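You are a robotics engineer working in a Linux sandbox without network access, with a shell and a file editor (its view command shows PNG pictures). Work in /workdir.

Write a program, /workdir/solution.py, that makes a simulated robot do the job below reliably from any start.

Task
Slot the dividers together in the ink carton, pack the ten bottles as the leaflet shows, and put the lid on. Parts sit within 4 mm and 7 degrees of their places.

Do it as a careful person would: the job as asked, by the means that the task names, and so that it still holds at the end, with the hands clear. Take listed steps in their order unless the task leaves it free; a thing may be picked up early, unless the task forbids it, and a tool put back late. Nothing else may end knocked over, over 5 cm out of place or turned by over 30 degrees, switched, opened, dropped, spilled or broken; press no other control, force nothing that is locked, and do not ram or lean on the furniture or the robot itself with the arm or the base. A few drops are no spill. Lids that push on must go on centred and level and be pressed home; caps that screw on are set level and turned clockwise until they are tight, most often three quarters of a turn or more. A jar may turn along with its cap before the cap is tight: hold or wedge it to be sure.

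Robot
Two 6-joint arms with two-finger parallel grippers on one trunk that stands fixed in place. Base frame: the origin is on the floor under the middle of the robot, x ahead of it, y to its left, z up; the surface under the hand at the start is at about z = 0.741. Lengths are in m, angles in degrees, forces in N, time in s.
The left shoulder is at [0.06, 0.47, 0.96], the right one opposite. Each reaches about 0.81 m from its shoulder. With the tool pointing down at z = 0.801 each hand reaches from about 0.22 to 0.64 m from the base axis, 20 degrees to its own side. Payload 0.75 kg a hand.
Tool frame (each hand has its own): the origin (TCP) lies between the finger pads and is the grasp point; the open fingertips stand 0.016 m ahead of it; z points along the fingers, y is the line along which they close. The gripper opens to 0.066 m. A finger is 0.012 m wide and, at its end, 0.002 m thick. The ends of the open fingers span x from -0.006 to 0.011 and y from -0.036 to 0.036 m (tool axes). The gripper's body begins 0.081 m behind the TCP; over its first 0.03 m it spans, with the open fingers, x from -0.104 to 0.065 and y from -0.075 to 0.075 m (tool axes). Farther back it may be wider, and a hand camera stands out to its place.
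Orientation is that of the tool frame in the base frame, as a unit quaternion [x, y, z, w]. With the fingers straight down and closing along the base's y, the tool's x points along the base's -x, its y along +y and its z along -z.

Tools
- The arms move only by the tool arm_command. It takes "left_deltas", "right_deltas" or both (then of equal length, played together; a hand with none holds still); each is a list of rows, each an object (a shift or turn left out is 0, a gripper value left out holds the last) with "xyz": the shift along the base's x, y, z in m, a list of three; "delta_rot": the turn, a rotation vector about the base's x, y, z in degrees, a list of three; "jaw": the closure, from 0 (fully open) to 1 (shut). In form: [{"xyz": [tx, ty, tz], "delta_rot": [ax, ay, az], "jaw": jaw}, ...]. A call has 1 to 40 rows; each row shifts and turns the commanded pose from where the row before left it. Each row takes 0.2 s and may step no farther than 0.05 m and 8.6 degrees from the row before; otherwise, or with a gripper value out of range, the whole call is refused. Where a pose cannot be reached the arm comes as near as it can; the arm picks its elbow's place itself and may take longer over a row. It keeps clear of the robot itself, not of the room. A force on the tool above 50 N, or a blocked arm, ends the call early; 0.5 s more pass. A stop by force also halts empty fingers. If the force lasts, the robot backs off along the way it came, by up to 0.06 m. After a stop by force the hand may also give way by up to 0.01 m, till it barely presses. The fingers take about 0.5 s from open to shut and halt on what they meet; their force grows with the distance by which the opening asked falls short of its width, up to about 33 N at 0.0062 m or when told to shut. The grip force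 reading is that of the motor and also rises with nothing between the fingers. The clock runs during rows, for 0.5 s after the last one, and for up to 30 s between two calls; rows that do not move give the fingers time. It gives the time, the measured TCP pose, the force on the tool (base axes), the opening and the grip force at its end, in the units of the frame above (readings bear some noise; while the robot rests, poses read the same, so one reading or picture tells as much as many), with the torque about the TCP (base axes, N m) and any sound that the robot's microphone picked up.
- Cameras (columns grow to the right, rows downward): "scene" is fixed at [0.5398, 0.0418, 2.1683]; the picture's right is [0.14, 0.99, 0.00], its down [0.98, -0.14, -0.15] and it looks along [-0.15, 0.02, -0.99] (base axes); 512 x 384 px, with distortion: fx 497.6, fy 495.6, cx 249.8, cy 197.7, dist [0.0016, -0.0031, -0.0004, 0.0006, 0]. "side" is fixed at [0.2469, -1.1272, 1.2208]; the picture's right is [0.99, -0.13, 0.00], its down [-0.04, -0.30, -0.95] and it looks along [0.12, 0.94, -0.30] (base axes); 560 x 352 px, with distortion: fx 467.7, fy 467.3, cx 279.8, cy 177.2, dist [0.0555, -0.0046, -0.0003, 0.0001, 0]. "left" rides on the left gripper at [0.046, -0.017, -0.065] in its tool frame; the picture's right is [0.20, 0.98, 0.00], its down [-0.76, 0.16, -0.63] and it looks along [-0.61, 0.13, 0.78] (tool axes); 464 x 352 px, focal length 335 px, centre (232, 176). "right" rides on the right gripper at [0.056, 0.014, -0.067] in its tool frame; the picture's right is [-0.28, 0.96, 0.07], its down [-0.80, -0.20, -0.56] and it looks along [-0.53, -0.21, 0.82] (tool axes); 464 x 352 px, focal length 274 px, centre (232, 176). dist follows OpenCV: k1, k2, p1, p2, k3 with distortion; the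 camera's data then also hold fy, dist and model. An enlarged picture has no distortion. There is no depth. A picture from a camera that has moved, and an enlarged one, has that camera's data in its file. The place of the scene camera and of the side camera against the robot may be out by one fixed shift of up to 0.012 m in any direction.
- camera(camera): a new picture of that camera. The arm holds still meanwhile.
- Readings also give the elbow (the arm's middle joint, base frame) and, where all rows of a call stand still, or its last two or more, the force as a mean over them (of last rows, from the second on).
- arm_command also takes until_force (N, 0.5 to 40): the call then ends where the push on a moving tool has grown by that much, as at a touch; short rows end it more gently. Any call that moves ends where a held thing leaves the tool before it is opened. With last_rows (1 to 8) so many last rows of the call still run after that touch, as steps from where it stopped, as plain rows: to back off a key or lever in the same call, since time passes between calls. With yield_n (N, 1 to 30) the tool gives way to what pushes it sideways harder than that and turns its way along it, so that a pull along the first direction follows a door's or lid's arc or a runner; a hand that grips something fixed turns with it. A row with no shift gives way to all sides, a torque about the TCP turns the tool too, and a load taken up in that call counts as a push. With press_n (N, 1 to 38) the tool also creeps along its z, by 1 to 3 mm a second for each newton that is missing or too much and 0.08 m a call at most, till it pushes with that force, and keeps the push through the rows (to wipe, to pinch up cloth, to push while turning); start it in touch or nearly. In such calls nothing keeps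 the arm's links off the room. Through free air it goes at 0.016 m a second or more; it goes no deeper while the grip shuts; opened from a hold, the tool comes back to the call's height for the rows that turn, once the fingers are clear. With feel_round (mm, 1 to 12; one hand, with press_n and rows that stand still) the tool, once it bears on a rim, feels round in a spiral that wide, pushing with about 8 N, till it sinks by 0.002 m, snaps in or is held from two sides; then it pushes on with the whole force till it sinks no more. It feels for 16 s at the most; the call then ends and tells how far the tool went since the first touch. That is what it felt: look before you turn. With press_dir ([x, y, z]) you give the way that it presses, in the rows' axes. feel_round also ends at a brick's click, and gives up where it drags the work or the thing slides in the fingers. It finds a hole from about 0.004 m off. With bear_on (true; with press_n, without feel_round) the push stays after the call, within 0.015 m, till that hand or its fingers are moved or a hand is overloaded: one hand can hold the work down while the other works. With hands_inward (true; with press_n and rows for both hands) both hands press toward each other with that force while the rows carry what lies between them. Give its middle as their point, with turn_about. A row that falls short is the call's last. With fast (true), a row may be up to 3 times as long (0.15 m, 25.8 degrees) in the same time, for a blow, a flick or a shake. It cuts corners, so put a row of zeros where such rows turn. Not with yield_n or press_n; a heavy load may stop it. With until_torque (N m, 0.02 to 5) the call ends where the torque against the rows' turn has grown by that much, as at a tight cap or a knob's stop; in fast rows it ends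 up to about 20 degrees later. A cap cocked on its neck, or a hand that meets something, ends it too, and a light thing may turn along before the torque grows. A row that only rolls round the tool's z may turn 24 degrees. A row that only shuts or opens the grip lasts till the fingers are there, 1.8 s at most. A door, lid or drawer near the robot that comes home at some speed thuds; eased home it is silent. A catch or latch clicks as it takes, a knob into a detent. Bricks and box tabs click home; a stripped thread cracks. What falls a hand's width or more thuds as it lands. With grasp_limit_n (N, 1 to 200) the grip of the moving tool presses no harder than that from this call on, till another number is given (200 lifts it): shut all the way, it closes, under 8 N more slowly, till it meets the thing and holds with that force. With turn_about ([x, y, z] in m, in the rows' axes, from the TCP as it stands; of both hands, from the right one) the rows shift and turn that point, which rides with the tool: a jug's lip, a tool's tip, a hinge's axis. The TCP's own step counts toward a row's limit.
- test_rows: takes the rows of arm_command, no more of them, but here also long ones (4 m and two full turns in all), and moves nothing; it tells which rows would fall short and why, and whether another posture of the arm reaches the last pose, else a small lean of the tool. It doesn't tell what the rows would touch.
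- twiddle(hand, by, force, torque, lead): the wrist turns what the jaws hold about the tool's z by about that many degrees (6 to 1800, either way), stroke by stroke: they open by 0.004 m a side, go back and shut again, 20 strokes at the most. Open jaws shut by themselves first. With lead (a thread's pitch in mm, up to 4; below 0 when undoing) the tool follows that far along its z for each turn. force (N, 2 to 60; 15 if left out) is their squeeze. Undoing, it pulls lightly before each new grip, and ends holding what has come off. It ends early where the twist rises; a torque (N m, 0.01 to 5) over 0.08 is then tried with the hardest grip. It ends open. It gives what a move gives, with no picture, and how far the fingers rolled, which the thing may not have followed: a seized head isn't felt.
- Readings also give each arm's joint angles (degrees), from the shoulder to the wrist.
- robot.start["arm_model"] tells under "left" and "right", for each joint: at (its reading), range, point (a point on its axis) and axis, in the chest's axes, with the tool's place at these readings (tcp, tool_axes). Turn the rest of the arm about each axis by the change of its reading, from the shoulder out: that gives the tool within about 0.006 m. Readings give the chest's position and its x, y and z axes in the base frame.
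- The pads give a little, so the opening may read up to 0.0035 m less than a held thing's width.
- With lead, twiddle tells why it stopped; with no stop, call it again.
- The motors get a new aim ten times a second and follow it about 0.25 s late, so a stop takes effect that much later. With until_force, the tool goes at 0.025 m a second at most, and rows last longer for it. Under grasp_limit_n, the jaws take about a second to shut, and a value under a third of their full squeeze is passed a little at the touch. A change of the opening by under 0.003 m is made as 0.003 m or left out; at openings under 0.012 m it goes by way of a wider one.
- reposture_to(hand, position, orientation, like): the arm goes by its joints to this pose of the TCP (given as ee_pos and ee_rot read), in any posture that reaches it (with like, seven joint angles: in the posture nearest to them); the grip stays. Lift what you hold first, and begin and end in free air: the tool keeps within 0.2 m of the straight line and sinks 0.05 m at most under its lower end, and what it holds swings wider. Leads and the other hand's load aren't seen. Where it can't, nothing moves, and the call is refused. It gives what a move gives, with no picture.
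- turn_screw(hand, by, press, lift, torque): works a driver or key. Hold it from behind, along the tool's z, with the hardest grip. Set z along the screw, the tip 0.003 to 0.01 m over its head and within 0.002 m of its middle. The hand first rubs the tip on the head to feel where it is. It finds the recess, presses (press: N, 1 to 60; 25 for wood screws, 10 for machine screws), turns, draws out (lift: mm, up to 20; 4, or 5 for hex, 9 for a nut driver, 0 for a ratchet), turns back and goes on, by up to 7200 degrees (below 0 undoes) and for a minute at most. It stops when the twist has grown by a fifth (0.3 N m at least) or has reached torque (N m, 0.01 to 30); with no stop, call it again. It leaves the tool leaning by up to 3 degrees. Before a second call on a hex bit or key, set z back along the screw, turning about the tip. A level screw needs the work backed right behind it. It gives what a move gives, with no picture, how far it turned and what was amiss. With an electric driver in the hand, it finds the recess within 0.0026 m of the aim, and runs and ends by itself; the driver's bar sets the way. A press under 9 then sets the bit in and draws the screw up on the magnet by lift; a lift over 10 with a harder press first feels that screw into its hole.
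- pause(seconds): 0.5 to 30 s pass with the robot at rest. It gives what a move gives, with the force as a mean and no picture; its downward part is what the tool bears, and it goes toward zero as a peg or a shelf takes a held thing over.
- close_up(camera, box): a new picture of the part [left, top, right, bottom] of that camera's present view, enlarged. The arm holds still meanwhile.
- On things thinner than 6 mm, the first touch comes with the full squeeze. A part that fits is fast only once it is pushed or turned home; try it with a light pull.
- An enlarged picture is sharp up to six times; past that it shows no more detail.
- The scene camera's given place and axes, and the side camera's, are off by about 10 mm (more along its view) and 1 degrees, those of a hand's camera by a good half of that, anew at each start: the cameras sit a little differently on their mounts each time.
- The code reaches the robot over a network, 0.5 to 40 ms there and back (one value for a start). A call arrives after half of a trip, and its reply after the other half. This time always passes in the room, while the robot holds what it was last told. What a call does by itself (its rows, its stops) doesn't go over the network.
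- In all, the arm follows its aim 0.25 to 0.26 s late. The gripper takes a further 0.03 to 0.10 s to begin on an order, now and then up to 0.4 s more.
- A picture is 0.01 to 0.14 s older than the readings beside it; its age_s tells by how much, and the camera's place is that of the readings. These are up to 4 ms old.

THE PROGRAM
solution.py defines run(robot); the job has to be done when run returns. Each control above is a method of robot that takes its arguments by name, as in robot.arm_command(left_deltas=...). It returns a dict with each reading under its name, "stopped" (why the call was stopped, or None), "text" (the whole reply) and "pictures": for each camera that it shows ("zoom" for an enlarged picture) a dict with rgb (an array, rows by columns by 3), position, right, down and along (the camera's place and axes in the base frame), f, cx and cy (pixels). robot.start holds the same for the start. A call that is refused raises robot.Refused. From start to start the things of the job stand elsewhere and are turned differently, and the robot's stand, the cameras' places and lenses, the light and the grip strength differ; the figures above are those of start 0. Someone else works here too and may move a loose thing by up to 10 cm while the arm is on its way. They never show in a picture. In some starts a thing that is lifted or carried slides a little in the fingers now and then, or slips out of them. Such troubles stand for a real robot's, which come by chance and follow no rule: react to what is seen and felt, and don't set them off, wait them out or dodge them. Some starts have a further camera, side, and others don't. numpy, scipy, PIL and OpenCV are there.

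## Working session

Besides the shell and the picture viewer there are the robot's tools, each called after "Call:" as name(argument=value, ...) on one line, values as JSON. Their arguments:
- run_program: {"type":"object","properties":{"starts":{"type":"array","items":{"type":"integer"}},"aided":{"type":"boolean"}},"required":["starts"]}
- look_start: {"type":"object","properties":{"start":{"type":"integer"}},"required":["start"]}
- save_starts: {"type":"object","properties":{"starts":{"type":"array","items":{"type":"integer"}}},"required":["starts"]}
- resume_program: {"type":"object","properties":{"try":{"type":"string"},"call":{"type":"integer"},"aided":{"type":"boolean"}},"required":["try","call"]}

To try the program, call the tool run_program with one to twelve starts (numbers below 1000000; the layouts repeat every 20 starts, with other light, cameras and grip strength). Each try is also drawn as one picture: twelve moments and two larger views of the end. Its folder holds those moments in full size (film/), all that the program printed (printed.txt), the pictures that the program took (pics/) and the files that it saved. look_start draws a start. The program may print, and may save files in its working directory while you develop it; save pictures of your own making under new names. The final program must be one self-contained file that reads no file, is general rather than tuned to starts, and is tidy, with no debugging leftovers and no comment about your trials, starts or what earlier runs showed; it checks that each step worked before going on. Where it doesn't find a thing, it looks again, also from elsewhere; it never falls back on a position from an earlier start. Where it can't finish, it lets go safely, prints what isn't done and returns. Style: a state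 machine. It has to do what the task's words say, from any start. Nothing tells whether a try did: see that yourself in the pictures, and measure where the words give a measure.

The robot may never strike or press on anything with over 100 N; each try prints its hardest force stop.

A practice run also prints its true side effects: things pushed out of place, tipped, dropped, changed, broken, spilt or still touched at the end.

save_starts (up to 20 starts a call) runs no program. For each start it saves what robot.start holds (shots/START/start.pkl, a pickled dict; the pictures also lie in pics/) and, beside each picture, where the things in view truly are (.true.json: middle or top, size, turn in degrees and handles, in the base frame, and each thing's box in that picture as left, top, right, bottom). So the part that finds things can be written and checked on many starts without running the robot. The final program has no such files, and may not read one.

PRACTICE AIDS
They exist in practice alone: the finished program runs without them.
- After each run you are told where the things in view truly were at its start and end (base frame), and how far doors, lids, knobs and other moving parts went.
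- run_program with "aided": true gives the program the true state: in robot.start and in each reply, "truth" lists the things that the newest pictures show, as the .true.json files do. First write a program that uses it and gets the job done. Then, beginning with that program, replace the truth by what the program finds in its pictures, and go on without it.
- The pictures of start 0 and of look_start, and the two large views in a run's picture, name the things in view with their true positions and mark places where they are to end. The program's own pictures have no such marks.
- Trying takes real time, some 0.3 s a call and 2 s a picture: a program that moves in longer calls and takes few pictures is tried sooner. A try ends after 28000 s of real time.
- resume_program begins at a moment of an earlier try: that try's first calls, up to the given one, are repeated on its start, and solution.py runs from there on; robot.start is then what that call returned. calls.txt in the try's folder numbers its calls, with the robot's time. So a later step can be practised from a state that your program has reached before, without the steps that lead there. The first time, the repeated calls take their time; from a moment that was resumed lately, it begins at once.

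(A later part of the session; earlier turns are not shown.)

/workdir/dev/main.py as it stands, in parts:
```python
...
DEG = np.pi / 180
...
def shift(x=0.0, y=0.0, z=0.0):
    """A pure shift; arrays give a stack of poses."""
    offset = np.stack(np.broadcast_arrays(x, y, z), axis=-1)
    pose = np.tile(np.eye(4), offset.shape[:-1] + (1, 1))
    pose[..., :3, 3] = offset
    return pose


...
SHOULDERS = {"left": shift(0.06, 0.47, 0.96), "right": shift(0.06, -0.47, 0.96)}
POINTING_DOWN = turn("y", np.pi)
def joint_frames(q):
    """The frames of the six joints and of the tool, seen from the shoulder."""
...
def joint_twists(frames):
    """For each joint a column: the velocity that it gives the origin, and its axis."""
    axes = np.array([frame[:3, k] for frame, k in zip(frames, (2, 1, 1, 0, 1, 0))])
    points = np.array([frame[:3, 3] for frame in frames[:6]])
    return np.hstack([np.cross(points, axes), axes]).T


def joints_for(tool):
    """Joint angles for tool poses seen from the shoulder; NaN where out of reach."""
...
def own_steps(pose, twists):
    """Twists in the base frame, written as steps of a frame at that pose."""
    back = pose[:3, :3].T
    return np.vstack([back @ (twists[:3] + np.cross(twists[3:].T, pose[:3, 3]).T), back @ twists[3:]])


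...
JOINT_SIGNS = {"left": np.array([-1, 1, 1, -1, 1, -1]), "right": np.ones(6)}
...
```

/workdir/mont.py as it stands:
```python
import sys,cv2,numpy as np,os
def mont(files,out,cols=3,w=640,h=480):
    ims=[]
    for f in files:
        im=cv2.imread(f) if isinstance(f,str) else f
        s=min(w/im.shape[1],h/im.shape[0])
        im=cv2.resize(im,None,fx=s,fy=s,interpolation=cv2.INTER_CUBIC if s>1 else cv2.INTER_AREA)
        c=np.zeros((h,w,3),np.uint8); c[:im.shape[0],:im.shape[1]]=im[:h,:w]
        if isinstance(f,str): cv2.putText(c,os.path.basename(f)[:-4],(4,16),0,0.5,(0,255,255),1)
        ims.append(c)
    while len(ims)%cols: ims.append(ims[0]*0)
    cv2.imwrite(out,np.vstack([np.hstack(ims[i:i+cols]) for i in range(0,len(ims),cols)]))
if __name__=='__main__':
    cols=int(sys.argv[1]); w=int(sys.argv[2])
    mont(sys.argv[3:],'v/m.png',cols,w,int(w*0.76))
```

```bash
cd /workdir && grep -v "^ " runs/018_start101/log.txt | grep -v "INSPECT\|GRASP\|CARRY\|RELEASE" | cut -c1-170; tail -32 runs/018_start101/log.txt | cut -c1-170; ls runs/018_start101/pics/*.png | tail -2; python3 mont.py 2 600 $(ls runs/018_start101/pics/*.png | tail -2) runs/018_start101/film/10*  runs/018_start101/film/11*
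```

```text
190 t303 VERIFY>choose est [-0.2  0.0  0.7 -0.3 -0.2 -0.1] true-est [ 0.2 -0.2  0.1] tilt 0
190 t303 CHOOSE>inspect left short divider cost 1.5 at [358.6 375.1] -> seat [ 20.9   0.0 -90.0] q [-60.5  35.8  92.9  12.0  46.7 -65.3] tilt 10
206 t326 ALIGN>lower est [ 0.5  0.6 59.4 -0.0  0.1 -0.1] true-est [ 0.6 -0.5  0.7] tilt 0
210 t331 LOWER>release est [ 0.0 -0.6  0.0 -0.1  0.1  0.3] true-est [0.1 0.7 0.1] tilt 0
214 t335 VERIFY>choose est [-0.0 -0.1  0.4  0.1 -0.0  0.1] true-est [ 0.1  0.2 -0.3] tilt 0
214 t335 CHOOSE>inspect left red bottle cost 1.6 at [442.6 -35.7] -> seat [  83.6  -21.0 -140.0] q [-47.8  22.8 112.2  -2.1  24.8   7.2] tilt 20
227 t353 ALIGN>lower est [ 0.5 -0.4 61.2 -0.0  0.1  0.1] true-est [-0.0 -0.2 -0.2] tilt 0
231 t358 LOWER>release est [-0.8  0.7 -0.1  0.1 -0.2 -0.4] true-est [-0.5 -0.2  0.0] tilt 0
235 t362 VERIFY>choose est [-0.7  0.3  0.8 -0.2 -0.0  0.0] true-est [-0.7  0.0  0.2] tilt 0
235 t362 CHOOSE>inspect right red bottle cost 2.2 at [529.4 -17.4] -> seat [ 83.6  21.0 -40.0] q [ 71.2  55.7  52.5 -18.3  44.2  28.6] tilt 30
249 t387 ALIGN>lower est [ 0.4 -0.2 61.9 -0.1 -0.0 -0.1] true-est [ 1.0 -0.5 -0.0] tilt 0
253 t392 LOWER>release est [-1.7 -0.2  0.2  0.1  0.4 -0.0] true-est [ 0.8 -0.4 -0.3] tilt 0
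257 t396 VERIFY>choose est [-0.8 -0.6  0.1  0.0 -0.0  0.0] true-est [-0.8 -0.1  0.8] tilt 0
257 t396 CHOOSE>inspect right red bottle cost 1.2 at [ 477.0 -167.2] -> seat [ 41.8  21.0 -50.0] q [ 69.8  53.4  54.0 -15.4  55.3  34.2] tilt 20
273 t415 ALIGN>lower est [-0.1  0.4 59.6  0.1 -0.0  0.1] true-est [ 0.4 -1.4  0.3] tilt 0
275 t417 LOWER>back_off est [ 1.7 -2.4 37.1 -0.4 -0.5 -0.2] true-est [-0.1 -1.0 -0.2] tilt 1
276 t419 BACK_OFF>align 
284 t425 ALIGN>lower est [-0.2 -0.8 62.3 -0.3 -0.6  0.0] true-est [-0.1 -1.5 -0.4] tilt 1
285 t426 LOWER>back_off est [ 2.7 -2.2 59.4 -0.4 -0.7 -0.1] true-est [ 0.1 -1.1 -0.5] tilt 1
286 t428 BACK_OFF>align 
294 t434 ALIGN>lower est [ 0.4  0.6 64.4 -0.1 -0.4  0.2] true-est [ 0.2 -0.8 -0.5] tilt 1
299 t441 LOWER>release est [ 1.7  0.9  0.4 -0.2 -0.4  0.1] true-est [-0.1 -1.1  0.5] tilt 1
303 t444 VERIFY>choose est [ 0.9  0.2  1.0 -0.3  0.4 -0.0] true-est [ 1.0 -0.4 -0.1] tilt 0
303 t444 CHOOSE>inspect left red bottle cost 3.3 at [ 345.6 -123.6] -> seat [ 41.8 -21.0 -60.0] q [ -63.8   38.3   86.8   34.6   61.5 -109.5] tilt 30
319 t475 ALIGN>lower est [-0.4  0.5 59.8  0.1 -0.5  0.0] true-est [ 0.1 -1.2  0.1] tilt 1
323 t480 LOWER>release est [-0.6  0.6  0.3  0.2  0.3 -0.1] true-est [-0.2 -1.2  0.6] tilt 0
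327 t484 VERIFY>choose est [-0.8 -0.6  0.5 -0.0 -0.4  0.0] true-est [-0.6 -0.3  0.5] tilt 0
327 t484 CHOOSE>inspect right black bottle cost 0.4 at [ 619.2 -284.2] -> seat [  0.0  21.0 -50.0] q [ 67.3  47.5  64.7 -11.9  54.5  30.5] tilt 15
344 t512 ALIGN>lower est [-0.4 -0.1 56.7  0.1 -0.1 -0.3] true-est [ 0.5 -0.8  0.2] tilt 0
349 t517 LOWER>release est [ 1.8 -1.6  0.6 -0.3 -0.2  0.4] true-est [ 0.4 -0.6  0.3] tilt 1
353 t521 VERIFY>choose est [ 1.4 -1.0  1.1  0.3  0.2  0.0] true-est [ 0.4 -0.8 -0.2] tilt 0
353 t521 CHOOSE>inspect right black bottle cost 6.2 at [645.3 -49.4] -> table [ 495.0 -150.0  120.0] q [  23.9   50.1   68.9   37.9   72.2 -114.2] tilt 40
366 t539 ALIGN>lower est [ 1.9 -0.4  5.0  0.1 -0.3 -0.0]
367 t540 LOWER>release est [ 1.2  1.7  1.0 -0.1 -0.4 -0.0]
371 t544 VERIFY>choose est [ 1.2  1.8  0.0 -0.0  0.0  0.0]
371 t544 CHOOSE>inspect right black bottle cost 0.9 at [ 496.2 -148.2] -> seat [  0.0 -21.0 -50.0] q [ 63.3  51.7  56.5 -10.5  57.9  25.1] tilt 15
384 t561 ALIGN>lower est [ 0.1 -0.1 61.1 -0.1  0.0 -0.1] true-est [-0.2 -1.0 -0.1] tilt 0
388 t566 LOWER>release est [-0.9  2.2  0.2  0.1  0.2  0.5] true-est [-0.3 -1.1 -0.3] tilt 0
392 t570 VERIFY>choose est [-0.0  0.5  0.1 -0.7 -0.3 -0.0] true-est [-0.8 -0.0  0.9] tilt 0
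392 t570 CHOOSE>inspect right blue bottle cost 0.2 at [ 558.2 -406.1] -> seat [-41.8 -21.0 -40.0] q [59.9 46.5 65.9 -5.7 57.6  9.7] tilt 10
410 t593 ALIGN>lower est [ 2.6 -0.4 59.7 -0.1 -0.5 -0.2] true-est [-0.5 -0.6  0.2] tilt 1
416 t599 LOWER>release est [-0.6 -1.3  0.3 -0.3  0.0  0.1] true-est [ 0.3  0.2 -0.4] tilt 0
420 t603 VERIFY>choose est [-0.3 -1.1  1.0  0.2 -0.2  0.0] true-est [ 0.1  0.3 -1.1] tilt 0
420 t603 CHOOSE>inspect right blue bottle cost 0.3 at [ 404.2 -199.1] -> seat [-41.8  21.0 -50.0] q [64.4 42.8 73.0 -8.6 55.0 25.8] tilt 10
434 t620 ALIGN>lower est [ 0.3  0.5 60.9  0.3  0.0  0.3] true-est [-0.5 -0.1  0.0] tilt 0
438 t625 LOWER>release est [-1.4 -0.2  0.4 -0.4  0.1  0.1] true-est [ 0.2  0.1 -0.4] tilt 0
442 t628 VERIFY>choose est [-0.9  0.0  1.2 -0.2 -0.3  0.0] true-est [-0.0 -0.1 -0.3] tilt 0
442 t628 CHOOSE>inspect left blue bottle cost 0.5 at [342.9 196.0] -> seat [ -83.6  -21.0 -140.0] q [-59.9  50.4  58.3   2.1  61.3  -8.0] tilt 10
462 t660 ALIGN>lower est [ 0.2 -0.1 51.3  0.1  0.1  0.1] true-est [-0.8  0.7  0.6] tilt 0
464 t662 LOWER>back_off est [-3.1 -1.7 41.2 -0.5  1.0 -0.3] true-est [1.9 0.8 0.7] tilt 2
465 t664 BACK_OFF>align 
472 t669 ALIGN>lower est [ 0.2  0.4 63.3 -0.2  0.4 -0.1] true-est [0.9 1.0 0.6] tilt 1
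473 t670 LOWER>back_off est [-3.2 -1.2 55.0 -0.4  0.9 -0.1] true-est [ 1.0  0.5 -0.0] tilt 1
474 t672 BACK_OFF>align 
480 t676 ALIGN>lower est [ 0.5  0.3 67.0 -0.1  0.2  0.1] true-est [0.8 1.3 1.0] tilt 1
481 t678 LOWER>back_off est [-4.9 -1.9 56.6 -0.6  1.2 -0.1] true-est [0.5 1.2 0.3] tilt 2
482 t679 BACK_OFF>align 
490 t685 ALIGN>lower est [ 2.0 -0.0 70.6  0.0 -0.2 -0.1] true-est [0.5 0.7 0.3] tilt 0
495 t692 LOWER>release est [-1.4  0.8 -0.1 -0.3  0.4 -0.1] true-est [0.5 1.8 0.1] tilt 0
499 t696 VERIFY>choose est [ 0.1  1.2  0.4 -0.2 -0.0  0.0] true-est [-0.6  0.1 -0.5] tilt 0
499 t696 CHOOSE>inspect left blue bottle cost 1.1 at [641.2 226.5] -> seat [ -83.6   21.0 -140.0] q [-64.8  40.6  79.1   7.7  41.0 -17.0] tilt 20
515 t715 ALIGN>lower est [ 0.2  0.5 59.8  0.1 -0.1 -0.2] true-est [0.7 0.4 0.1] tilt 0
519 t720 LOWER>release est [-0.4  0.7  0.6  0.1  0.0 -0.3] true-est [1.2 1.2 0.3] tilt 0
523 t724 VERIFY>choose est [ 0.2  0.4  0.8 -0.3  0.1  0.0] true-est [ 0.5  0.9 -0.8] tilt 0
523 t724 CHOOSE>inspect left lid cost 2.5 at [663.4 440.8] -> seat [  0.0   0.0 180.0] q [-51.7  28.6  93.2 -17.8  43.4  52.4] tilt 20
538 t745 ALIGN>lower est [-0.2 -0.3 19.0 -0.2  0.2 -0.0]
541 t748 LOWER>release est [-0.4 -1.7  1.0 -0.1 -0.0  0.0]
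545 t752 VERIFY>choose est [-0.3 -0.5  0.9  0.1  0.1 -0.0]
545 t752 CHOOSE>finish 
546 t758 FINISH>None 
      mv 524 l [654.4 415.4 875.1] off [ 3.9 -5.0  5.1  0.1 -0.2 -0.4] lead [ 0.3 -2.2  2.7 -0.1 -2.1 -0.8] [ 1  1 -1  1  1 -1] gap 65.5 F [-22.6   4.7  -1.2]
    see 525 lid q0.91 n329 [ 0.1  0.1  0.0  0.0 -0.0  0.0] sd [0.4 0.1 0.2 0.1 0.1 0.1] 
525 t728 INSPECT>grasp 
      mv 526 l [654.6 428.9 847.9] off [-0.5  1.1  1.4 -0.2 -0.2  0.3] lead [ 0.1 -1.8  2.2  0.1 -1.8 -0.6] [ 1  1  1  1 -1 -1] gap 29.7 F [ 6.5 -2.1  3.7]
      mv 527 l [657.7 431.4 830.7] off [-0.7 -1.6  1.1 -0.2 -0.4 -0.2] lead [ 0.2 -1.2  1.2  0.2 -1.1 -0.4] [ 1  1 -1  1 -1  1] gap 29.7 F [-9.8  1.0  2.6]
      mv 528 l [660.4 438.7 806.6] off [-2.0 -0.7 -2.3  0.2  0.3 -0.2] lead [ 0.4 -1.1  0.5 -0.0 -0.8 -0.4] [ 1  1 -1  1 -1  1] gap 29.7 F [-20.5   3.4   3.0]
      mv 529 l [664.0 441.5 803.8] off [ 0.7  0.7 -0.4 -0.2  0.1  0.3] lead [ 0.2 -1.4  1.1  0.2 -1.2 -0.3] [ 1  1 -1 -1 -1  1] gap 29.7 F [-21.5   3.1   1.6]
      mv 530 l [664.2 441.7 803.8] off [ 0.2  0.2 -0.0 -0.0  0.0  0.0] lead [ 0.2 -1.4  1.2  0.2 -1.2 -0.4] [ 1  1 -1 -1 -1  1] gap 6.3 F [-13.0   1.3   2.3]
      mv 531 l [660.4 443.2 815.5] off [ -3.6   1.7 -13.3   0.4   1.4  -0.0] lead [ 0.2 -2.7  1.1  0.1 -1.3 -0.4] [ 1 -1 -1 -1  1  1] gap 6.3 F [-3.0 -0.2 -6.6]
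      mv 532 l [663.6 442.5 895.0] off [  0.3   1.7 -15.2   0.2   1.2   0.2] lead [ 0.1 -3.2  1.6  0.2 -1.2 -0.3] [-1 -1 -1 -1  1  1] gap 6.3 F [-3.7  1.3 -6.8]
532 t735 GRASP>carry 
      mv 533 l [351.7  58.5 918.4] off [ 2.7  5.7  8.7 -0.2 -0.6  0.8] lead [-0.4 -1.7  1.0 -0.4 -1.3  0.4] [-1 -1  1 -1 -1  1] gap 6.3 F [  9.9 -12.6  -0.3]
533 t741 CARRY>align 
      mv 534 l [348.5  52.7 887.5] off [-0.5 -0.2  5.4 -0.4 -0.5 -0.1] lead [-0.3 -0.9  0.7 -0.6 -1.2  0.4] [-1  1  1 -1 -1  1] gap 6.3 F [ 2.4 -1.8  4.3]
    see 535 lid q0.67 n141 [ 0.1 -0.1 -0.1 -0.0  0.1  0.0] sd [0.9 0.1 0.1 0.1 0.2 0.1] 
      mv 536 l [348.1  51.5 868.9] off [-0.8 -1.6 -0.3 -0.6 -0.2 -0.2] lead [-0.2 -0.8  0.4 -0.0 -0.5 -0.1] [ 1  1  1 -1 -1  1] gap 6.3 F [ 2.1 -3.3  4.8]
      mv 537 l [346.9  54.3 867.8] off [-1.9  1.3 -1.0  0.5  0.4  0.1] lead [-0.1 -0.8  0.3 -0.3 -1.0  0.3] [ 1  1 -1  1  1 -1] gap 6.3 F [-8.7  9.8 -1.3]
      mv 538 l [348.9  53.1 868.3] off [ 0.6 -0.4  0.3 -0.2 -0.2 -0.1] lead [-0.1 -0.8  0.3 -0.2 -0.8  0.1] [ 1  1  1  1 -1  1] gap 6.3 F [ 1.8 -1.7  4.2]
538 t745 ALIGN>lower est [-0.2 -0.3 19.0 -0.2  0.2 -0.0]
      mv 539 l [349.1  52.9 855.4] off [ 0.1 -0.2 -0.8 -0.2 -0.0 -0.1] lead [-0.2 -0.9  0.2  0.0 -0.6 -0.2] [ 1  1  1 -1 -1  1] gap 6.3 F [-4.0  4.5  1.8]
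      mv 540 l [349.7  52.5 858.8] off [ 0.8 -0.6 -2.5  0.3  0.4  0.1] lead [-0.2 -1.4  0.9 -0.2 -1.2  0.2] [ 1 -1 -1  1  1 -1] gap 6.3 F [-4.4  4.0 -5.9]
      mv 541 l [350.6  52.6 850.4] off [ 1.6 -0.5  2.0  0.0 -0.1  0.0] lead [-0.2 -0.8  0.8 -0.5 -1.3  0.3] [ 1  1  1 -1 -1  1] gap 6.3 F [ 2.3 -2.4  4.3]
541 t748 LOWER>release est [-0.4 -1.7  1.0 -0.1 -0.0  0.0]
      mv 542 l [350.0  52.3 849.6] off [ 1.0 -0.8  1.2 -0.1  0.0  0.1] lead [-0.2 -0.9  0.7 -0.2 -1.1  0.2] [ 1  1  1 -1 -1  1] gap 30.4 F [ 1.8 -2.5  3.7]
      mv 543 l [349.7  62.6 873.6] off [-0.2  0.1 -4.2  0.5  0.4 -0.1] lead [-0.1 -1.5  0.7 -0.3 -1.2  0.2] [ 1 -1  1  1  1 -1] gap 30.4 F [ 7.6 -9.9 -4.0]
      mv 544 l [349.8  75.3 911.7] off [-0.1 -0.7  0.4 -0.1  0.1 -0.1] lead [-0.1 -1.5  0.8 -0.1 -1.3  0.0] [ 1 -1 -1  1  1 -1] gap 66.1 F [-1.1  0.0 -6.2]
544 t752 RELEASE>verify 
    see 545 lid q0.83 n329 [ 1.0  1.7  0.9 -0.1 -0.1 -0.0] sd [0.7 0.2 0.3 0.2 0.3 0.1] 
545 t752 VERIFY>choose est [-0.3 -0.5  0.9  0.1  0.1 -0.0]
545 t752 CHOOSE>finish 
      mv 546 l [ 224.0  675.7 1035.6] off [ 4.0 -4.3  5.6  1.0 -0.6 -0.4] lead [ 1.2 -0.4  0.9 -0.2 -1.3  1.0] [ 1 -1  1  1  1 -1] gap 66.1 F [6.5 8.1 3.4]
546 t758 FINISH>None 
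runs/018_start101/pics/585_zoom.png
runs/018_start101/pics/595_zoom.png
```

View /workdir/runs/018_start101/film.png

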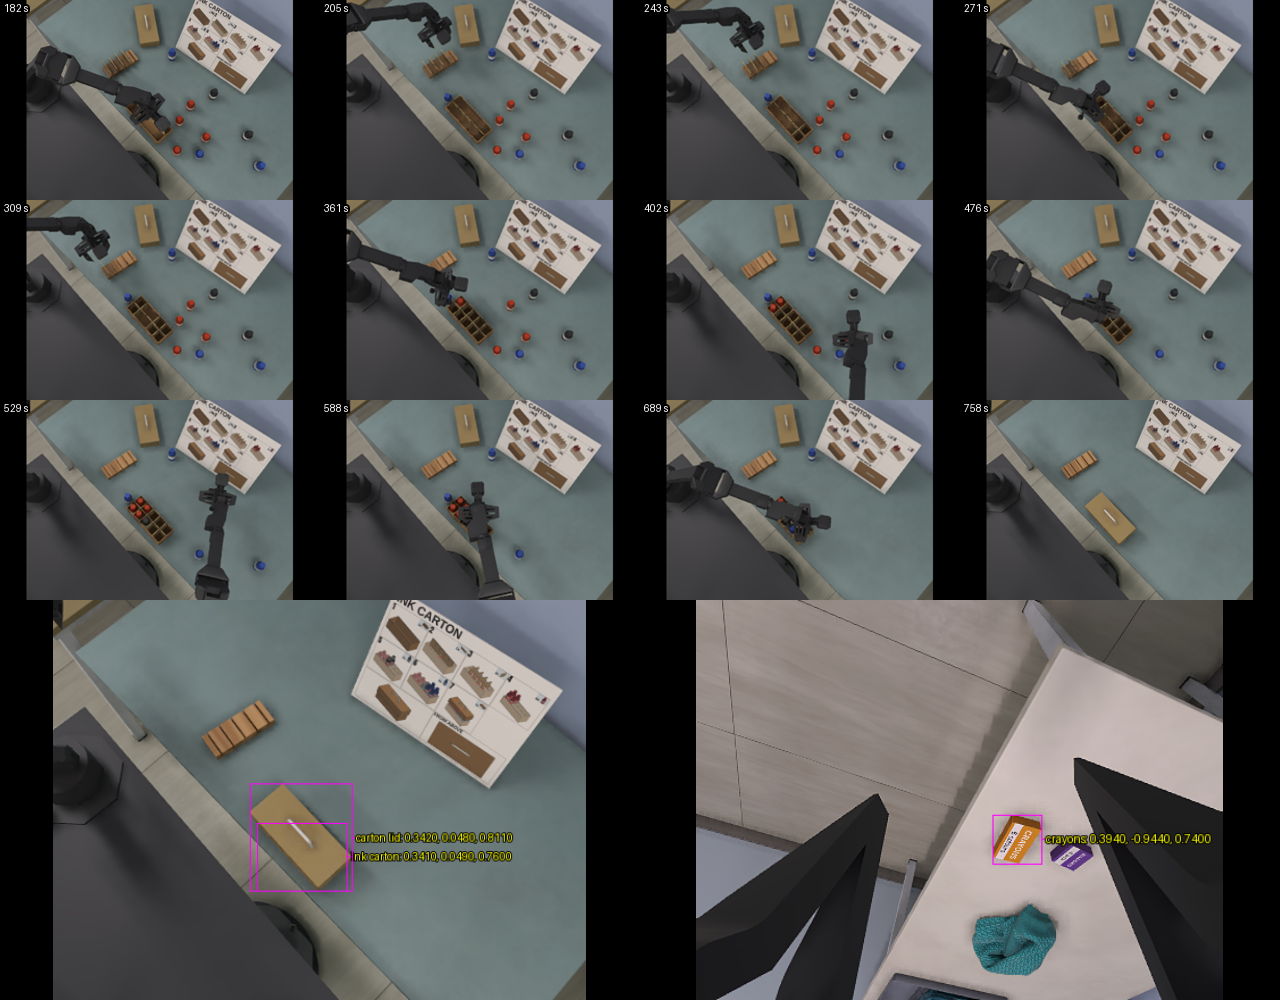

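```bash
cd /workdir && awk '/^442 .*CHOOSE/,/^495 /' runs/018_start101/log.txt | sed 's/  */ /g' | cut -c1-170 | tail -58
```

```text
 mv 461 l [371.9 -28.0 865.9] off [ 1.2 -0.4 0.1 -0.3 -0.3 0.4] lead [-0.1 -2.5 1.0 -0.3 -1.1 -0.2] [-1 -1 1 1 -1 -1] gap 20.3 F [ 10.4 -14.5 -2.1]
 mv 462 l [371.0 -27.8 866.0] off [ 0.1 0.2 0.1 -0.0 0.2 0.0] lead [-0.2 -2.5 1.0 -0.1 -1.2 -0.3] [-1 -1 1 -1 1 1] gap 20.3 F [ 3.7 -5.1 -4.6]
462 t660 ALIGN>lower est [ 0.2 -0.1 51.3 0.1 0.1 0.1] true-est [-0.8 0.7 0.6] tilt 0
 mv 463 l [371.1 -28.5 864.5] off [ 0.3 -0.4 1.1 -0.3 0.1 -0.0] lead [-0.2 -2.4 1.0 0.1 -1.1 -0.4] [-1 1 1 1 -1 1] gap 20.3 F [ 5.4 -7.8 1.9]
 mv 464 l [371.7 -29.8 855.9] off [ 0.9 -1.7 9.5 -1.0 -0.5 -0.3] lead [-0.2 -1.4 0.8 -0.0 -0.9 -0.6] [-1 1 1 1 -1 1] gap 20.3 F [ 4.0 -5.2 4.2]
464 t662 LOWER>back_off est [-3.1 -1.7 41.2 -0.5 1.0 -0.3] true-est [1.9 0.8 0.7] tilt 2
 mv 465 l [371.4 -28.8 909.2] off [ 0.7 -0.8 -2.3 0.1 -0.1 0.0] lead [-0.1 -2.8 1.2 -0.3 -1.1 -0.2] [-1 -1 -1 1 1 1] gap 20.3 F [-0.9 2.3 -7.3]
465 t664 BACK_OFF>align 
 mv 466 l [370.3 -29.7 896.2] off [-0.4 -1.7 6.7 -0.5 0.0 -0.0] lead [-0.1 -2.5 2.0 -0.0 -1.7 -0.2] [-1 1 1 -1 -1 1] gap 20.3 F [ 6.7 -9.5 2.7]
 see 467 blue bottle q0.89 n136 [-0.1 -0.1 0.0 -0.1 0.1 0.0] sd [0.2 0.1 0.3 0.2 0.3 0.6] 
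 see 467 carton q0.93 n88 [-1.5 -0.5 0.0 -0.0 0.0 -0.2] sd [0.1 0.2 0.2 0.1 0.1 0.2] 
 see 467 long divider q0.88 n56 [-0.0 0.1 0.1 0.0 -0.0 -0.3] sd [0.2 0.3 0.2 0.2 0.1 0.1] 
 see 467 short divider q0.52 n55 [-0.3 0.9 0.9 -0.1 -0.0 0.7] sd [0.2 0.3 0.2 0.3 0.2 0.1] 
 see 467 blue bottle q0.82 n90 [-0.3 -0.2 -0.0 0.1 0.0 -0.3] sd [0.2 0.3 0.3 0.2 0.1 0.7] 
 mv 468 l [370.5 -28.8 883.3] off [-0.2 0.0 6.9 -0.8 -0.3 -0.1] lead [-0.1 -1.4 1.1 0.2 -1.0 -0.4] [-1 1 1 1 -1 -1] gap 20.3 F [ 3.0 -5.0 5.1]
 mv 469 l [369.8 -26.8 879.7] off [-0.5 1.3 -3.6 0.2 0.2 0.1] lead [-0.2 -1.5 0.6 0.2 -0.7 -0.4] [-1 1 1 1 1 -1] gap 20.3 F [ 0.2 -0.4 2.3]
 mv 470 l [370.1 -26.5 878.1] off [ 0.0 1.1 -1.7 0.6 0.1 0.1] lead [-0.2 -1.8 0.9 -0.1 -1.3 -0.2] [-1 1 1 1 -1 -1] gap 20.3 F [-3.6 8.6 0.4]
 mv 471 l [371.0 -28.3 878.1] off [ 0.9 -0.5 -0.1 -0.2 -0.2 -0.1] lead [-0.2 -1.8 0.8 -0.2 -1.0 -0.3] [-1 1 1 -1 -1 1] gap 20.3 F [-0.1 2.0 2.0]
 mv 472 l [369.9 -28.0 878.0] off [-0.4 0.2 -0.1 0.0 0.1 -0.0] lead [-0.2 -1.7 0.7 -0.1 -1.0 -0.4] [-1 1 1 -1 1 -1] gap 20.3 F [-0.6 2.6 1.4]
472 t669 ALIGN>lower est [ 0.2 0.4 63.3 -0.2 0.4 -0.1] true-est [0.9 1.0 0.6] tilt 1
 mv 473 l [371.4 -30.8 869.6] off [ 0.7 -1.9 6.2 -0.9 -0.4 -0.1] lead [-0.2 -1.1 0.6 0.1 -0.5 -0.6] [-1 1 1 -1 -1 -1] gap 20.3 F [ 3.7 -5.1 6.1]
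473 t670 LOWER>back_off est [-3.2 -1.2 55.0 -0.4 0.9 -0.1] true-est [ 1.0 0.5 -0.0] tilt 1
 mv 474 l [370.4 -28.9 903.1] off [-0.2 -0.0 -8.3 0.5 0.4 0.2] lead [-0.2 -2.6 0.8 -0.0 -0.8 -0.2] [-1 -1 -1 -1 1 1] gap 20.3 F [-1.2 3.1 -8.8]
474 t672 BACK_OFF>align 
 mv 475 l [370.6 -29.6 892.2] off [-0.0 -0.8 2.8 -0.2 -0.2 -0.0] lead [-0.1 -2.4 0.9 -0.1 -0.9 -0.2] [-1 -1 1 1 -1 1] gap 20.3 F [ 12.9 -22.8 0.3]
 see 476 blue bottle q0.88 n136 [ 0.0 -0.0 0.0 -0.1 -0.0 -0.0] sd [0.2 0.1 0.3 0.2 0.3 0.7] 
 see 476 carton q0.93 n89 [-0.9 -0.2 0.0 -0.0 0.0 -0.2] sd [0.1 0.2 0.2 0.1 0.1 0.2] 
 see 476 long divider q0.88 n58 [-0.1 0.1 0.1 0.1 0.0 -0.2] sd [0.1 0.2 0.2 0.2 0.1 0.1] 
 see 476 short divider q0.61 n54 [-0.3 0.8 0.8 -0.1 -0.0 0.6] sd [0.2 0.3 0.2 0.3 0.2 0.1] 
 see 476 blue bottle q0.81 n97 [-0.2 -0.2 -0.2 0.1 -0.0 -0.2] sd [0.2 0.3 0.3 0.2 0.1 0.7] 
 mv 477 l [370.7 -29.2 882.1] off [ 0.3 -0.1 5.7 -0.6 -0.3 -0.2] lead [-0.2 -1.5 0.4 0.0 -0.5 -0.4] [-1 1 1 1 -1 -1] gap 20.3 F [ 5.2 -7.6 3.2]
 mv 478 l [369.9 -27.8 881.5] off [-0.3 0.8 -0.6 0.4 0.1 0.3] lead [-0.1 -1.7 0.6 -0.2 -0.9 -0.0] [-1 1 1 1 1 -1] gap 20.3 F [-3.0 6.4 -0.2]
 mv 479 l [369.8 -28.2 881.5] off [-0.2 0.4 -0.1 0.1 0.1 0.0] lead [-0.1 -1.7 0.7 -0.1 -1.1 -0.0] [-1 1 1 -1 -1 1] gap 20.3 F [-2.1 4.9 1.0]
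 mv 480 l [369.9 -28.3 881.6] off [-0.2 0.3 0.1 0.0 0.0 0.1] lead [-0.1 -1.7 0.6 -0.1 -1.2 0.1] [-1 1 1 -1 -1 1] gap 20.3 F [-8.1 14.5 -0.8]
480 t676 ALIGN>lower est [ 0.5 0.3 67.0 -0.1 0.2 0.1] true-est [0.8 1.3 1.0] tilt 1
 mv 481 l [371.4 -32.4 871.2] off [ 1.0 -3.3 7.9 -1.1 -0.7 -0.1] lead [-0.0 -1.0 0.7 -0.1 -0.6 0.1] [-1 1 1 -1 -1 1] gap 20.3 F [ 2.7 -4.6 5.9]
481 t678 LOWER>back_off est [-4.9 -1.9 56.6 -0.6 1.2 -0.1] true-est [0.5 1.2 0.3] tilt 2
 mv 482 l [369.2 -31.2 904.0] off [-1.2 -2.1 -7.3 0.2 0.4 -0.1] lead [-0.0 -2.6 1.0 0.2 -1.0 0.0] [-1 -1 -1 -1 1 1] gap 20.3 F [-1.8 1.7 -7.5]
482 t679 BACK_OFF>align 
 mv 483 l [369.9 -28.9 891.5] off [-0.6 0.3 2.2 0.1 -0.1 -0.4] lead [ 0.0 -2.4 1.0 0.1 -1.2 -0.3] [ 1 -1 1 1 -1 -1] gap 20.3 F [ 12.6 -22.7 -0.5]
 see 484 blue bottle q0.88 n136 [ 0.1 -0.0 0.1 -0.0 -0.1 -0.0] sd [0.2 0.1 0.3 0.2 0.3 0.7] 
 see 484 carton q0.94 n91 [-0.6 -0.5 0.0 -0.0 0.0 -0.1] sd [0.1 0.2 0.2 0.1 0.1 0.2] 
 see 484 long divider q0.86 n60 [-0.0 0.1 0.1 0.1 0.0 -0.2] sd [0.2 0.2 0.2 0.2 0.1 0.1] 
 see 484 short divider q0.63 n57 [-0.2 0.8 0.8 -0.1 -0.0 0.6] sd [0.2 0.3 0.2 0.3 0.2 0.1] 
 see 484 blue bottle q0.84 n116 [-0.1 -0.2 -0.2 0.1 0.0 -0.2] sd [0.1 0.3 0.3 0.2 0.1 0.7] 
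 mv 485 l [372.0 -30.8 884.0] off [ 1.5 -1.6 7.7 -0.9 -0.7 -0.1] lead [ 0.0 -1.6 0.8 -0.0 -0.7 -0.3] [ 1 1 1 1 -1 -1] gap 20.3 F [-4.7 5.7 0.8]
 mv 486 l [370.7 -28.2 882.9] off [ 0.1 1.0 -1.0 0.2 0.2 0.1] lead [-0.1 -1.6 0.7 0.1 -0.8 -0.3] [ 1 1 -1 -1 1 -1] gap 20.3 F [-10.8 17.5 -3.1]
 mv 487 l [371.2 -28.9 885.4] off [ 0.8 -0.3 2.5 -0.1 -0.0 0.1] lead [-0.1 -1.6 1.1 0.1 -1.1 -0.3] [-1 1 -1 -1 -1 -1] gap 20.3 F [-8.9 17.8 -1.2]
 mv 488 l [371.1 -29.4 885.5] off [ 0.6 -0.6 0.1 -0.3 -0.0 0.1] lead [-0.2 -1.6 1.1 0.2 -0.9 -0.3] [-1 1 -1 -1 1 1] gap 20.3 F [-1.3 2.0 1.0]
 mv 489 l [371.4 -29.2 885.5] off [ 0.9 -0.3 0.0 -0.2 -0.1 -0.1] lead [-0.3 -1.6 1.1 0.2 -0.6 -0.4] [-1 1 -1 1 1 1] gap 20.3 F [-2.1 5.3 0.5]
 mv 490 l [370.5 -27.5 885.2] off [-0.1 1.5 -0.3 0.5 0.2 -0.0] lead [-0.3 -1.7 1.3 0.1 -1.2 -0.5] [-1 1 -1 1 1 -1] gap 20.3 F [-8.9 15.8 -2.0]
490 t685 ALIGN>lower est [ 2.0 -0.0 70.6 0.0 -0.2 -0.1] true-est [0.5 0.7 0.3] tilt 0
 mv 491 l [369.8 -29.4 865.9] off [-0.7 -0.1 2.6 -0.2 -0.2 -0.1] lead [-0.2 -1.2 0.9 0.0 -1.0 -0.5] [-1 1 1 1 -1 -1] gap 20.3 F [ 3.4 -3.3 5.1]
 mv 492 l [369.3 -29.6 848.4] off [-1.2 -0.3 2.1 -0.1 -0.1 -0.1] lead [-0.2 -1.3 1.0 0.1 -1.1 -0.5] [-1 1 1 1 -1 -1] gap 20.3 F [ 1.5 -1.1 3.2]
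 mv 493 l [368.7 -29.5 828.8] off [-1.8 -0.3 2.2 -0.3 -0.2 -0.1] lead [-0.1 -1.0 0.4 0.0 -0.6 -0.4] [-1 1 1 1 -1 -1] gap 20.3 F [ 3.1 -4.6 4.2]
 mv 494 l [368.8 -29.7 816.2] off [-1.7 -0.5 2.6 -0.2 -0.2 -0.2] lead [-0.1 -1.1 0.7 0.1 -0.9 -0.4] [-1 1 1 1 -1 -1] gap 20.3 F [ 2.6 -3.4 3.8]
 mv 495 l [369.3 -30.1 814.5] off [-1.2 -0.9 2.9 -0.4 -0.3 -0.1] lead [-0.1 -1.1 0.7 -0.0 -0.7 -0.4] [-1 1 1 1 -1 -1] gap 20.3 F [ 7.1 -11.2 8.2]
495 t692 LOWER>release est [-1.4 0.8 -0.1 -0.3 0.4 -0.1] true-est [0.5 1.8 0.1] tilt 0
```

```bash
cd /workdir && export OMP_NUM_THREADS=1 && cat > dev/jdata.py <<'E'
import sys,pickle; sys.path.insert(0,'/workdir/dev')
from main import *
def load(chain):
    out=[]; cmd={}; prev={}
    def rd(r,s):
        a=np.delete(r[s+'_joint angles'],2)*DEG*JOINT_SIGNS[s]; T=joint_frames(a)[-1]; T[:3,3]=r[s+'_ee_pos']-SHOULDERS[s][:3,3]; return joints_for(T),a
    for d,cnt in chain:
        f=open('/workdir/runs/'+d+'/replies.pkl','rb'); st=pickle.load(f)
        if not cmd:
            for s in('left','right'):
                prev[s]=rd(st,s)[0]; cmd[s]=SHOULDERS[s]@joint_frames(prev[s])[-1]; cmd[s][:3,:3]=POINTING_DOWN[:3,:3]
            n=0
        for _ in range(cnt):
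            try: name,kw,r=pickle.load(f)
            except EOFError: break
            n+=1
            if name!='arm_command': continue
            s='left' if 'left_deltas' in kw else 'right'; Q=[joints_for(inv(SHOULDERS[s])@cmd[s])]
            for row in kw[s+'_deltas']:
                c=cmd[s].copy(); c[:3,3]+=row.get('xyz',[0,0,0]); c[:3,:3]=Rotation.from_rotvec(np.multiply(row.get('delta_rot',[0,0,0]),DEG)).as_matrix()@c[:3,:3]; cmd[s]=c; Q.append(joints_for(inv(SHOULDERS[s])@c))
            q,raw=rd(r,s); fr=joint_frames(q); J=own_steps(shift(*fr[-1][:3,3]),joint_twists(fr))
            out.append(dict(n=n,s=s,Q=np.array(Q)/DEG,q=q/DEG,raw=raw/DEG,q0=prev[s]/DEG,tau=J.T@np.r_[r[s+'_force'],r[s+'_torque']],gap=r[s+'_finger_gap'],grip=r[s+'_grasp_force'],t=r['time'])); prev[s]=q
            if r['stopped']: cmd[s]=SHOULDERS[s]@fr[-1]
    return out
E
python3 - <<'E'
import sys; sys.path.insert(0,'dev')
from jdata import *
np.set_printoptions(precision=2,suppress=True,linewidth=200,floatmode='fixed',sign=' ')
D=load([('013_start101',97),('017_start101',93),('018_start101',999)])
pickle.dump(D,open('/tmp/D101.pkl','wb'))
for d in D:
    if 452<=d['n']<=497: print(d['n'],'dc',(d['Q'][-1]-d['Q'][0])[[0,1,2,4]],'dq',(d['q']-d['q0'])[[0,1,2,4]],'e',(d['Q'][-1]-d['q'])[[0,1,2,4]],'tau',d['tau'][[0,1,2,4]])
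E
```

```text
452 dc [-0.13 -0.00  0.02  0.13] dq [-0.03  0.00  0.00 -0.00] e [-0.39  0.10 -0.04 -0.41] tau [ 0.34  0.58  2.27  1.02]
453 dc [-0.13 -0.00  0.02  0.13] dq [-0.34  0.03  0.03  0.25] e [-0.17  0.08 -0.04 -0.53] tau [ 0.57  1.02  3.87  1.73]
454 dc [ 0.00  0.00  0.00  0.00] dq [ 0.01 -0.01 -0.12  0.43] e [-0.19  0.08  0.08 -0.96] tau [ 0.30  1.31  4.24  1.90]
455 dc [-0.01 -4.86 -0.97  4.39] dq [-0.02 -3.09 -0.73  4.02] e [-0.17 -1.69 -0.15 -0.59] tau [-0.52  3.28  2.65  0.36]
456 dc [ 0.10 -9.08 -5.67 14.46] dq [-0.06 -8.52 -5.90 14.03] e [-0.02 -2.26  0.08 -0.16] tau [-0.30  2.77  2.32  0.20]
457 dc [-13.52  39.33 -62.88  25.26] dq [-13.19  37.66 -62.90  25.45] e [-0.35 -0.58  0.10 -0.35] tau [ 0.04  3.47  6.20  4.43]
458 dc [-0.32  1.04  4.55 -5.24] dq [-0.53  1.70  2.26 -3.75] e [-0.14 -1.23  2.39 -1.83] tau [ 0.45 -2.84 -2.58 -0.97]
460 dc [ 0.07 -2.11  4.16 -4.17] dq [ 0.00 -0.06  5.12 -4.85] e [-0.07 -3.28  1.44 -1.15] tau [-0.10 -1.14 -5.58 -4.51]
461 dc [ 0.26  0.00  0.04 -0.73] dq [ 0.16 -0.02 -0.06 -0.03] e [ 0.02 -3.27  1.54 -1.85] tau [-0.67  2.74  1.35  0.11]
462 dc [-0.23  0.00  0.04 -0.64] dq [-0.02 -0.09  0.23 -1.14] e [-0.19 -3.18  1.35 -1.35] tau [ 0.90 -0.07 -3.51 -3.01]
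463 dc [-0.07 -0.00 -0.01  0.59] dq [-0.00  0.00 -0.06  0.25] e [-0.26 -3.18  1.39 -1.01] tau [ 0.32  1.79 -0.42 -1.38]
464 dc [-0.07  1.63  0.16 -0.76] dq [ 0.01  0.08  0.16 -0.44] e [-0.34 -1.64  1.39 -1.33] tau [ 0.45 -1.70 -2.75 -1.58]
465 dc [ 0.00  1.05  1.35 -2.40] dq [-0.06  0.12  1.58 -2.60] e [-0.27 -0.70  1.16 -1.13] tau [ 0.48 -2.85 -2.82 -1.12]
466 dc [-0.02 -4.51 -7.59 10.37] dq [-0.08 -1.69 -7.30 10.10] e [-0.22 -3.53  0.88 -0.85] tau [ 0.22  4.09  2.65  0.40]
467 dc [ 0.05  1.83  3.79 -3.89] dq [ 0.01  0.10  2.36 -2.85] e [-0.18 -1.80  2.31 -1.88] tau [ 0.51 -1.99 -3.27 -2.02]
469 dc [-0.04  1.02  1.87 -2.51] dq [ 0.01 -0.11  2.74 -3.13] e [-0.23 -0.66  1.44 -1.27] tau [ 0.04 -3.14 -2.84 -1.02]
470 dc [-0.01  0.00 -0.02  0.67] dq [ 0.02  0.07  0.50 -0.08] e [-0.26 -0.74  0.92 -0.52] tau [-0.03 -1.38 -0.87 -0.16]
471 dc [-0.04  0.00  0.01 -0.70] dq [-0.05  0.31 -0.29  0.28] e [-0.25 -1.05  1.22 -1.51] tau [ 0.76  0.67  2.33  1.94]
472 dc [-0.03  0.00  0.02 -0.36] dq [-0.01  0.01  0.06 -0.67] e [-0.26 -1.05  1.18 -1.20] tau [ 0.60 -0.73  0.09  0.58]
473 dc [-0.02  0.00 -0.02  0.60] dq [-0.02 -0.03  0.05  0.18] e [-0.26 -1.02  1.10 -0.79] tau [ 0.41 -0.90 -0.11  0.16]
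474 dc [ 0.02  1.47  0.04 -1.47] dq [ 0.03  0.80  0.19 -1.50] e [-0.27 -0.35  0.95 -0.76] tau [ 0.30 -3.77 -3.23 -1.06]
475 dc [-0.01 -3.45 -6.26  7.98] dq [-0.03 -0.52 -5.70  7.82] e [-0.26 -3.28  0.39 -0.59] tau [ 0.35  5.05  3.35  0.63]
476 dc [ 0.01 -0.10  3.61 -3.86] dq [-0.04 -0.28  2.72 -3.34] e [-0.20 -3.10  1.28 -1.11] tau [-0.25 -1.66 -6.00 -4.83]
478 dc [ 0.00  2.28  1.45 -1.97] dq [ 0.05 -0.00  1.99 -2.39] e [-0.25 -0.82  0.74 -0.70] tau [ 0.31 -2.29 -3.03 -1.61]
479 dc [-0.02  0.00 -0.02  0.69] dq [-0.07  0.13 -0.19  0.67] e [-0.20 -0.95  0.91 -0.68] tau [ 0.37  0.37  1.50  1.08]
480 dc [-0.00  0.00  0.01 -0.64] dq [ 0.01  0.06 -0.11  0.05] e [-0.22 -1.01  1.03 -1.36] tau [ 0.44  0.13  1.27  1.30]
481 dc [ 0.00  0.00  0.01 -0.16] dq [-0.00 -0.03  0.06 -0.12] e [-0.21 -0.97  0.98 -1.40] tau [ 0.32  1.83  4.41  3.33]
482 dc [ 0.02  1.38  0.95 -2.11] dq [-0.06  0.69  0.86 -2.66] e [-0.14 -0.29  1.07 -0.86] tau [-0.06 -3.62 -2.98 -0.93]
483 dc [-0.01 -3.44 -6.28  7.99] dq [-0.04 -0.38 -5.84  7.92] e [-0.11 -3.35  0.64 -0.79] tau [-0.38  4.23  2.70  0.40]
484 dc [ 0.29 -0.21  3.98 -3.88] dq [ 0.06 -0.45  3.30 -3.25] e [ 0.12 -3.10  1.32 -1.42] tau [-0.42 -1.19 -5.69 -4.76]
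486 dc [ 0.06  2.45  1.03 -1.88] dq [ 0.07  0.18  1.24 -2.42] e [ 0.12 -0.84  1.11 -0.88] tau [-0.67 -0.16  1.27  1.14]
487 dc [-0.02 -0.00 -0.79  1.14] dq [ 0.07  0.08 -0.05  0.87] e [ 0.02 -0.91  0.37 -0.61] tau [-0.23  3.11  5.76  3.83]
488 dc [-0.24  0.00  0.00 -0.50] dq [ 0.01 -0.06 -0.35  0.21] e [-0.22 -0.85  0.72 -1.32] tau [ 0.85  2.30  5.33  4.04]
489 dc [-0.06  0.00 -0.01  0.58] dq [-0.00  0.01 -0.03 -0.08] e [-0.29 -0.86  0.74 -0.65] tau [-0.10 -0.46  0.19  0.37]
490 dc [-0.06  0.00 -0.02  0.24] dq [ 0.00 -0.01  0.01 -0.01] e [-0.34 -0.86  0.70 -0.40] tau [ 0.57 -0.18  0.90  0.78]
491 dc [-0.06  0.00 -0.02  0.24] dq [-0.03  0.10 -0.21  0.81] e [-0.38 -0.96  0.90 -0.98] tau [ 0.22  2.24  4.76  3.32]
492 dc [-0.06  1.39  2.39 -3.63] dq [-0.16  0.94  2.04 -3.38] e [-0.28 -0.51  1.24 -1.23] tau [ 0.73 -3.10 -2.52 -0.74]
493 dc [ 0.00  1.04  1.37 -2.41] dq [-0.03  1.13  1.28 -2.32] e [-0.25 -0.60  1.33 -1.32] tau [ 0.44 -1.76 -1.19 -0.13]
494 dc [ 0.00  1.40  1.24 -2.64] dq [-0.06  1.13  1.78 -3.10] e [-0.19 -0.33  0.79 -0.85] tau [ 0.24 -2.89 -2.63 -0.93]
495 dc [ 0.00  1.03  0.62 -1.65] dq [ 0.01  1.12  0.35 -1.37] e [-0.20 -0.42  1.06 -1.13] tau [ 0.30 -2.53 -2.13 -0.65]
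496 dc [ 0.00  0.17  0.08 -0.25] dq [-0.00  0.13  0.12 -0.45] e [-0.19 -0.38  1.02 -0.92] tau [ 0.22 -6.34 -6.09 -2.47]
497 dc [ 0.00  0.00  0.00  0.00] dq [ 0.01 -0.02  0.04 -0.02] e [-0.20 -0.36  0.98 -0.90] tau [ 0.18  0.52  0.84  0.44]
```

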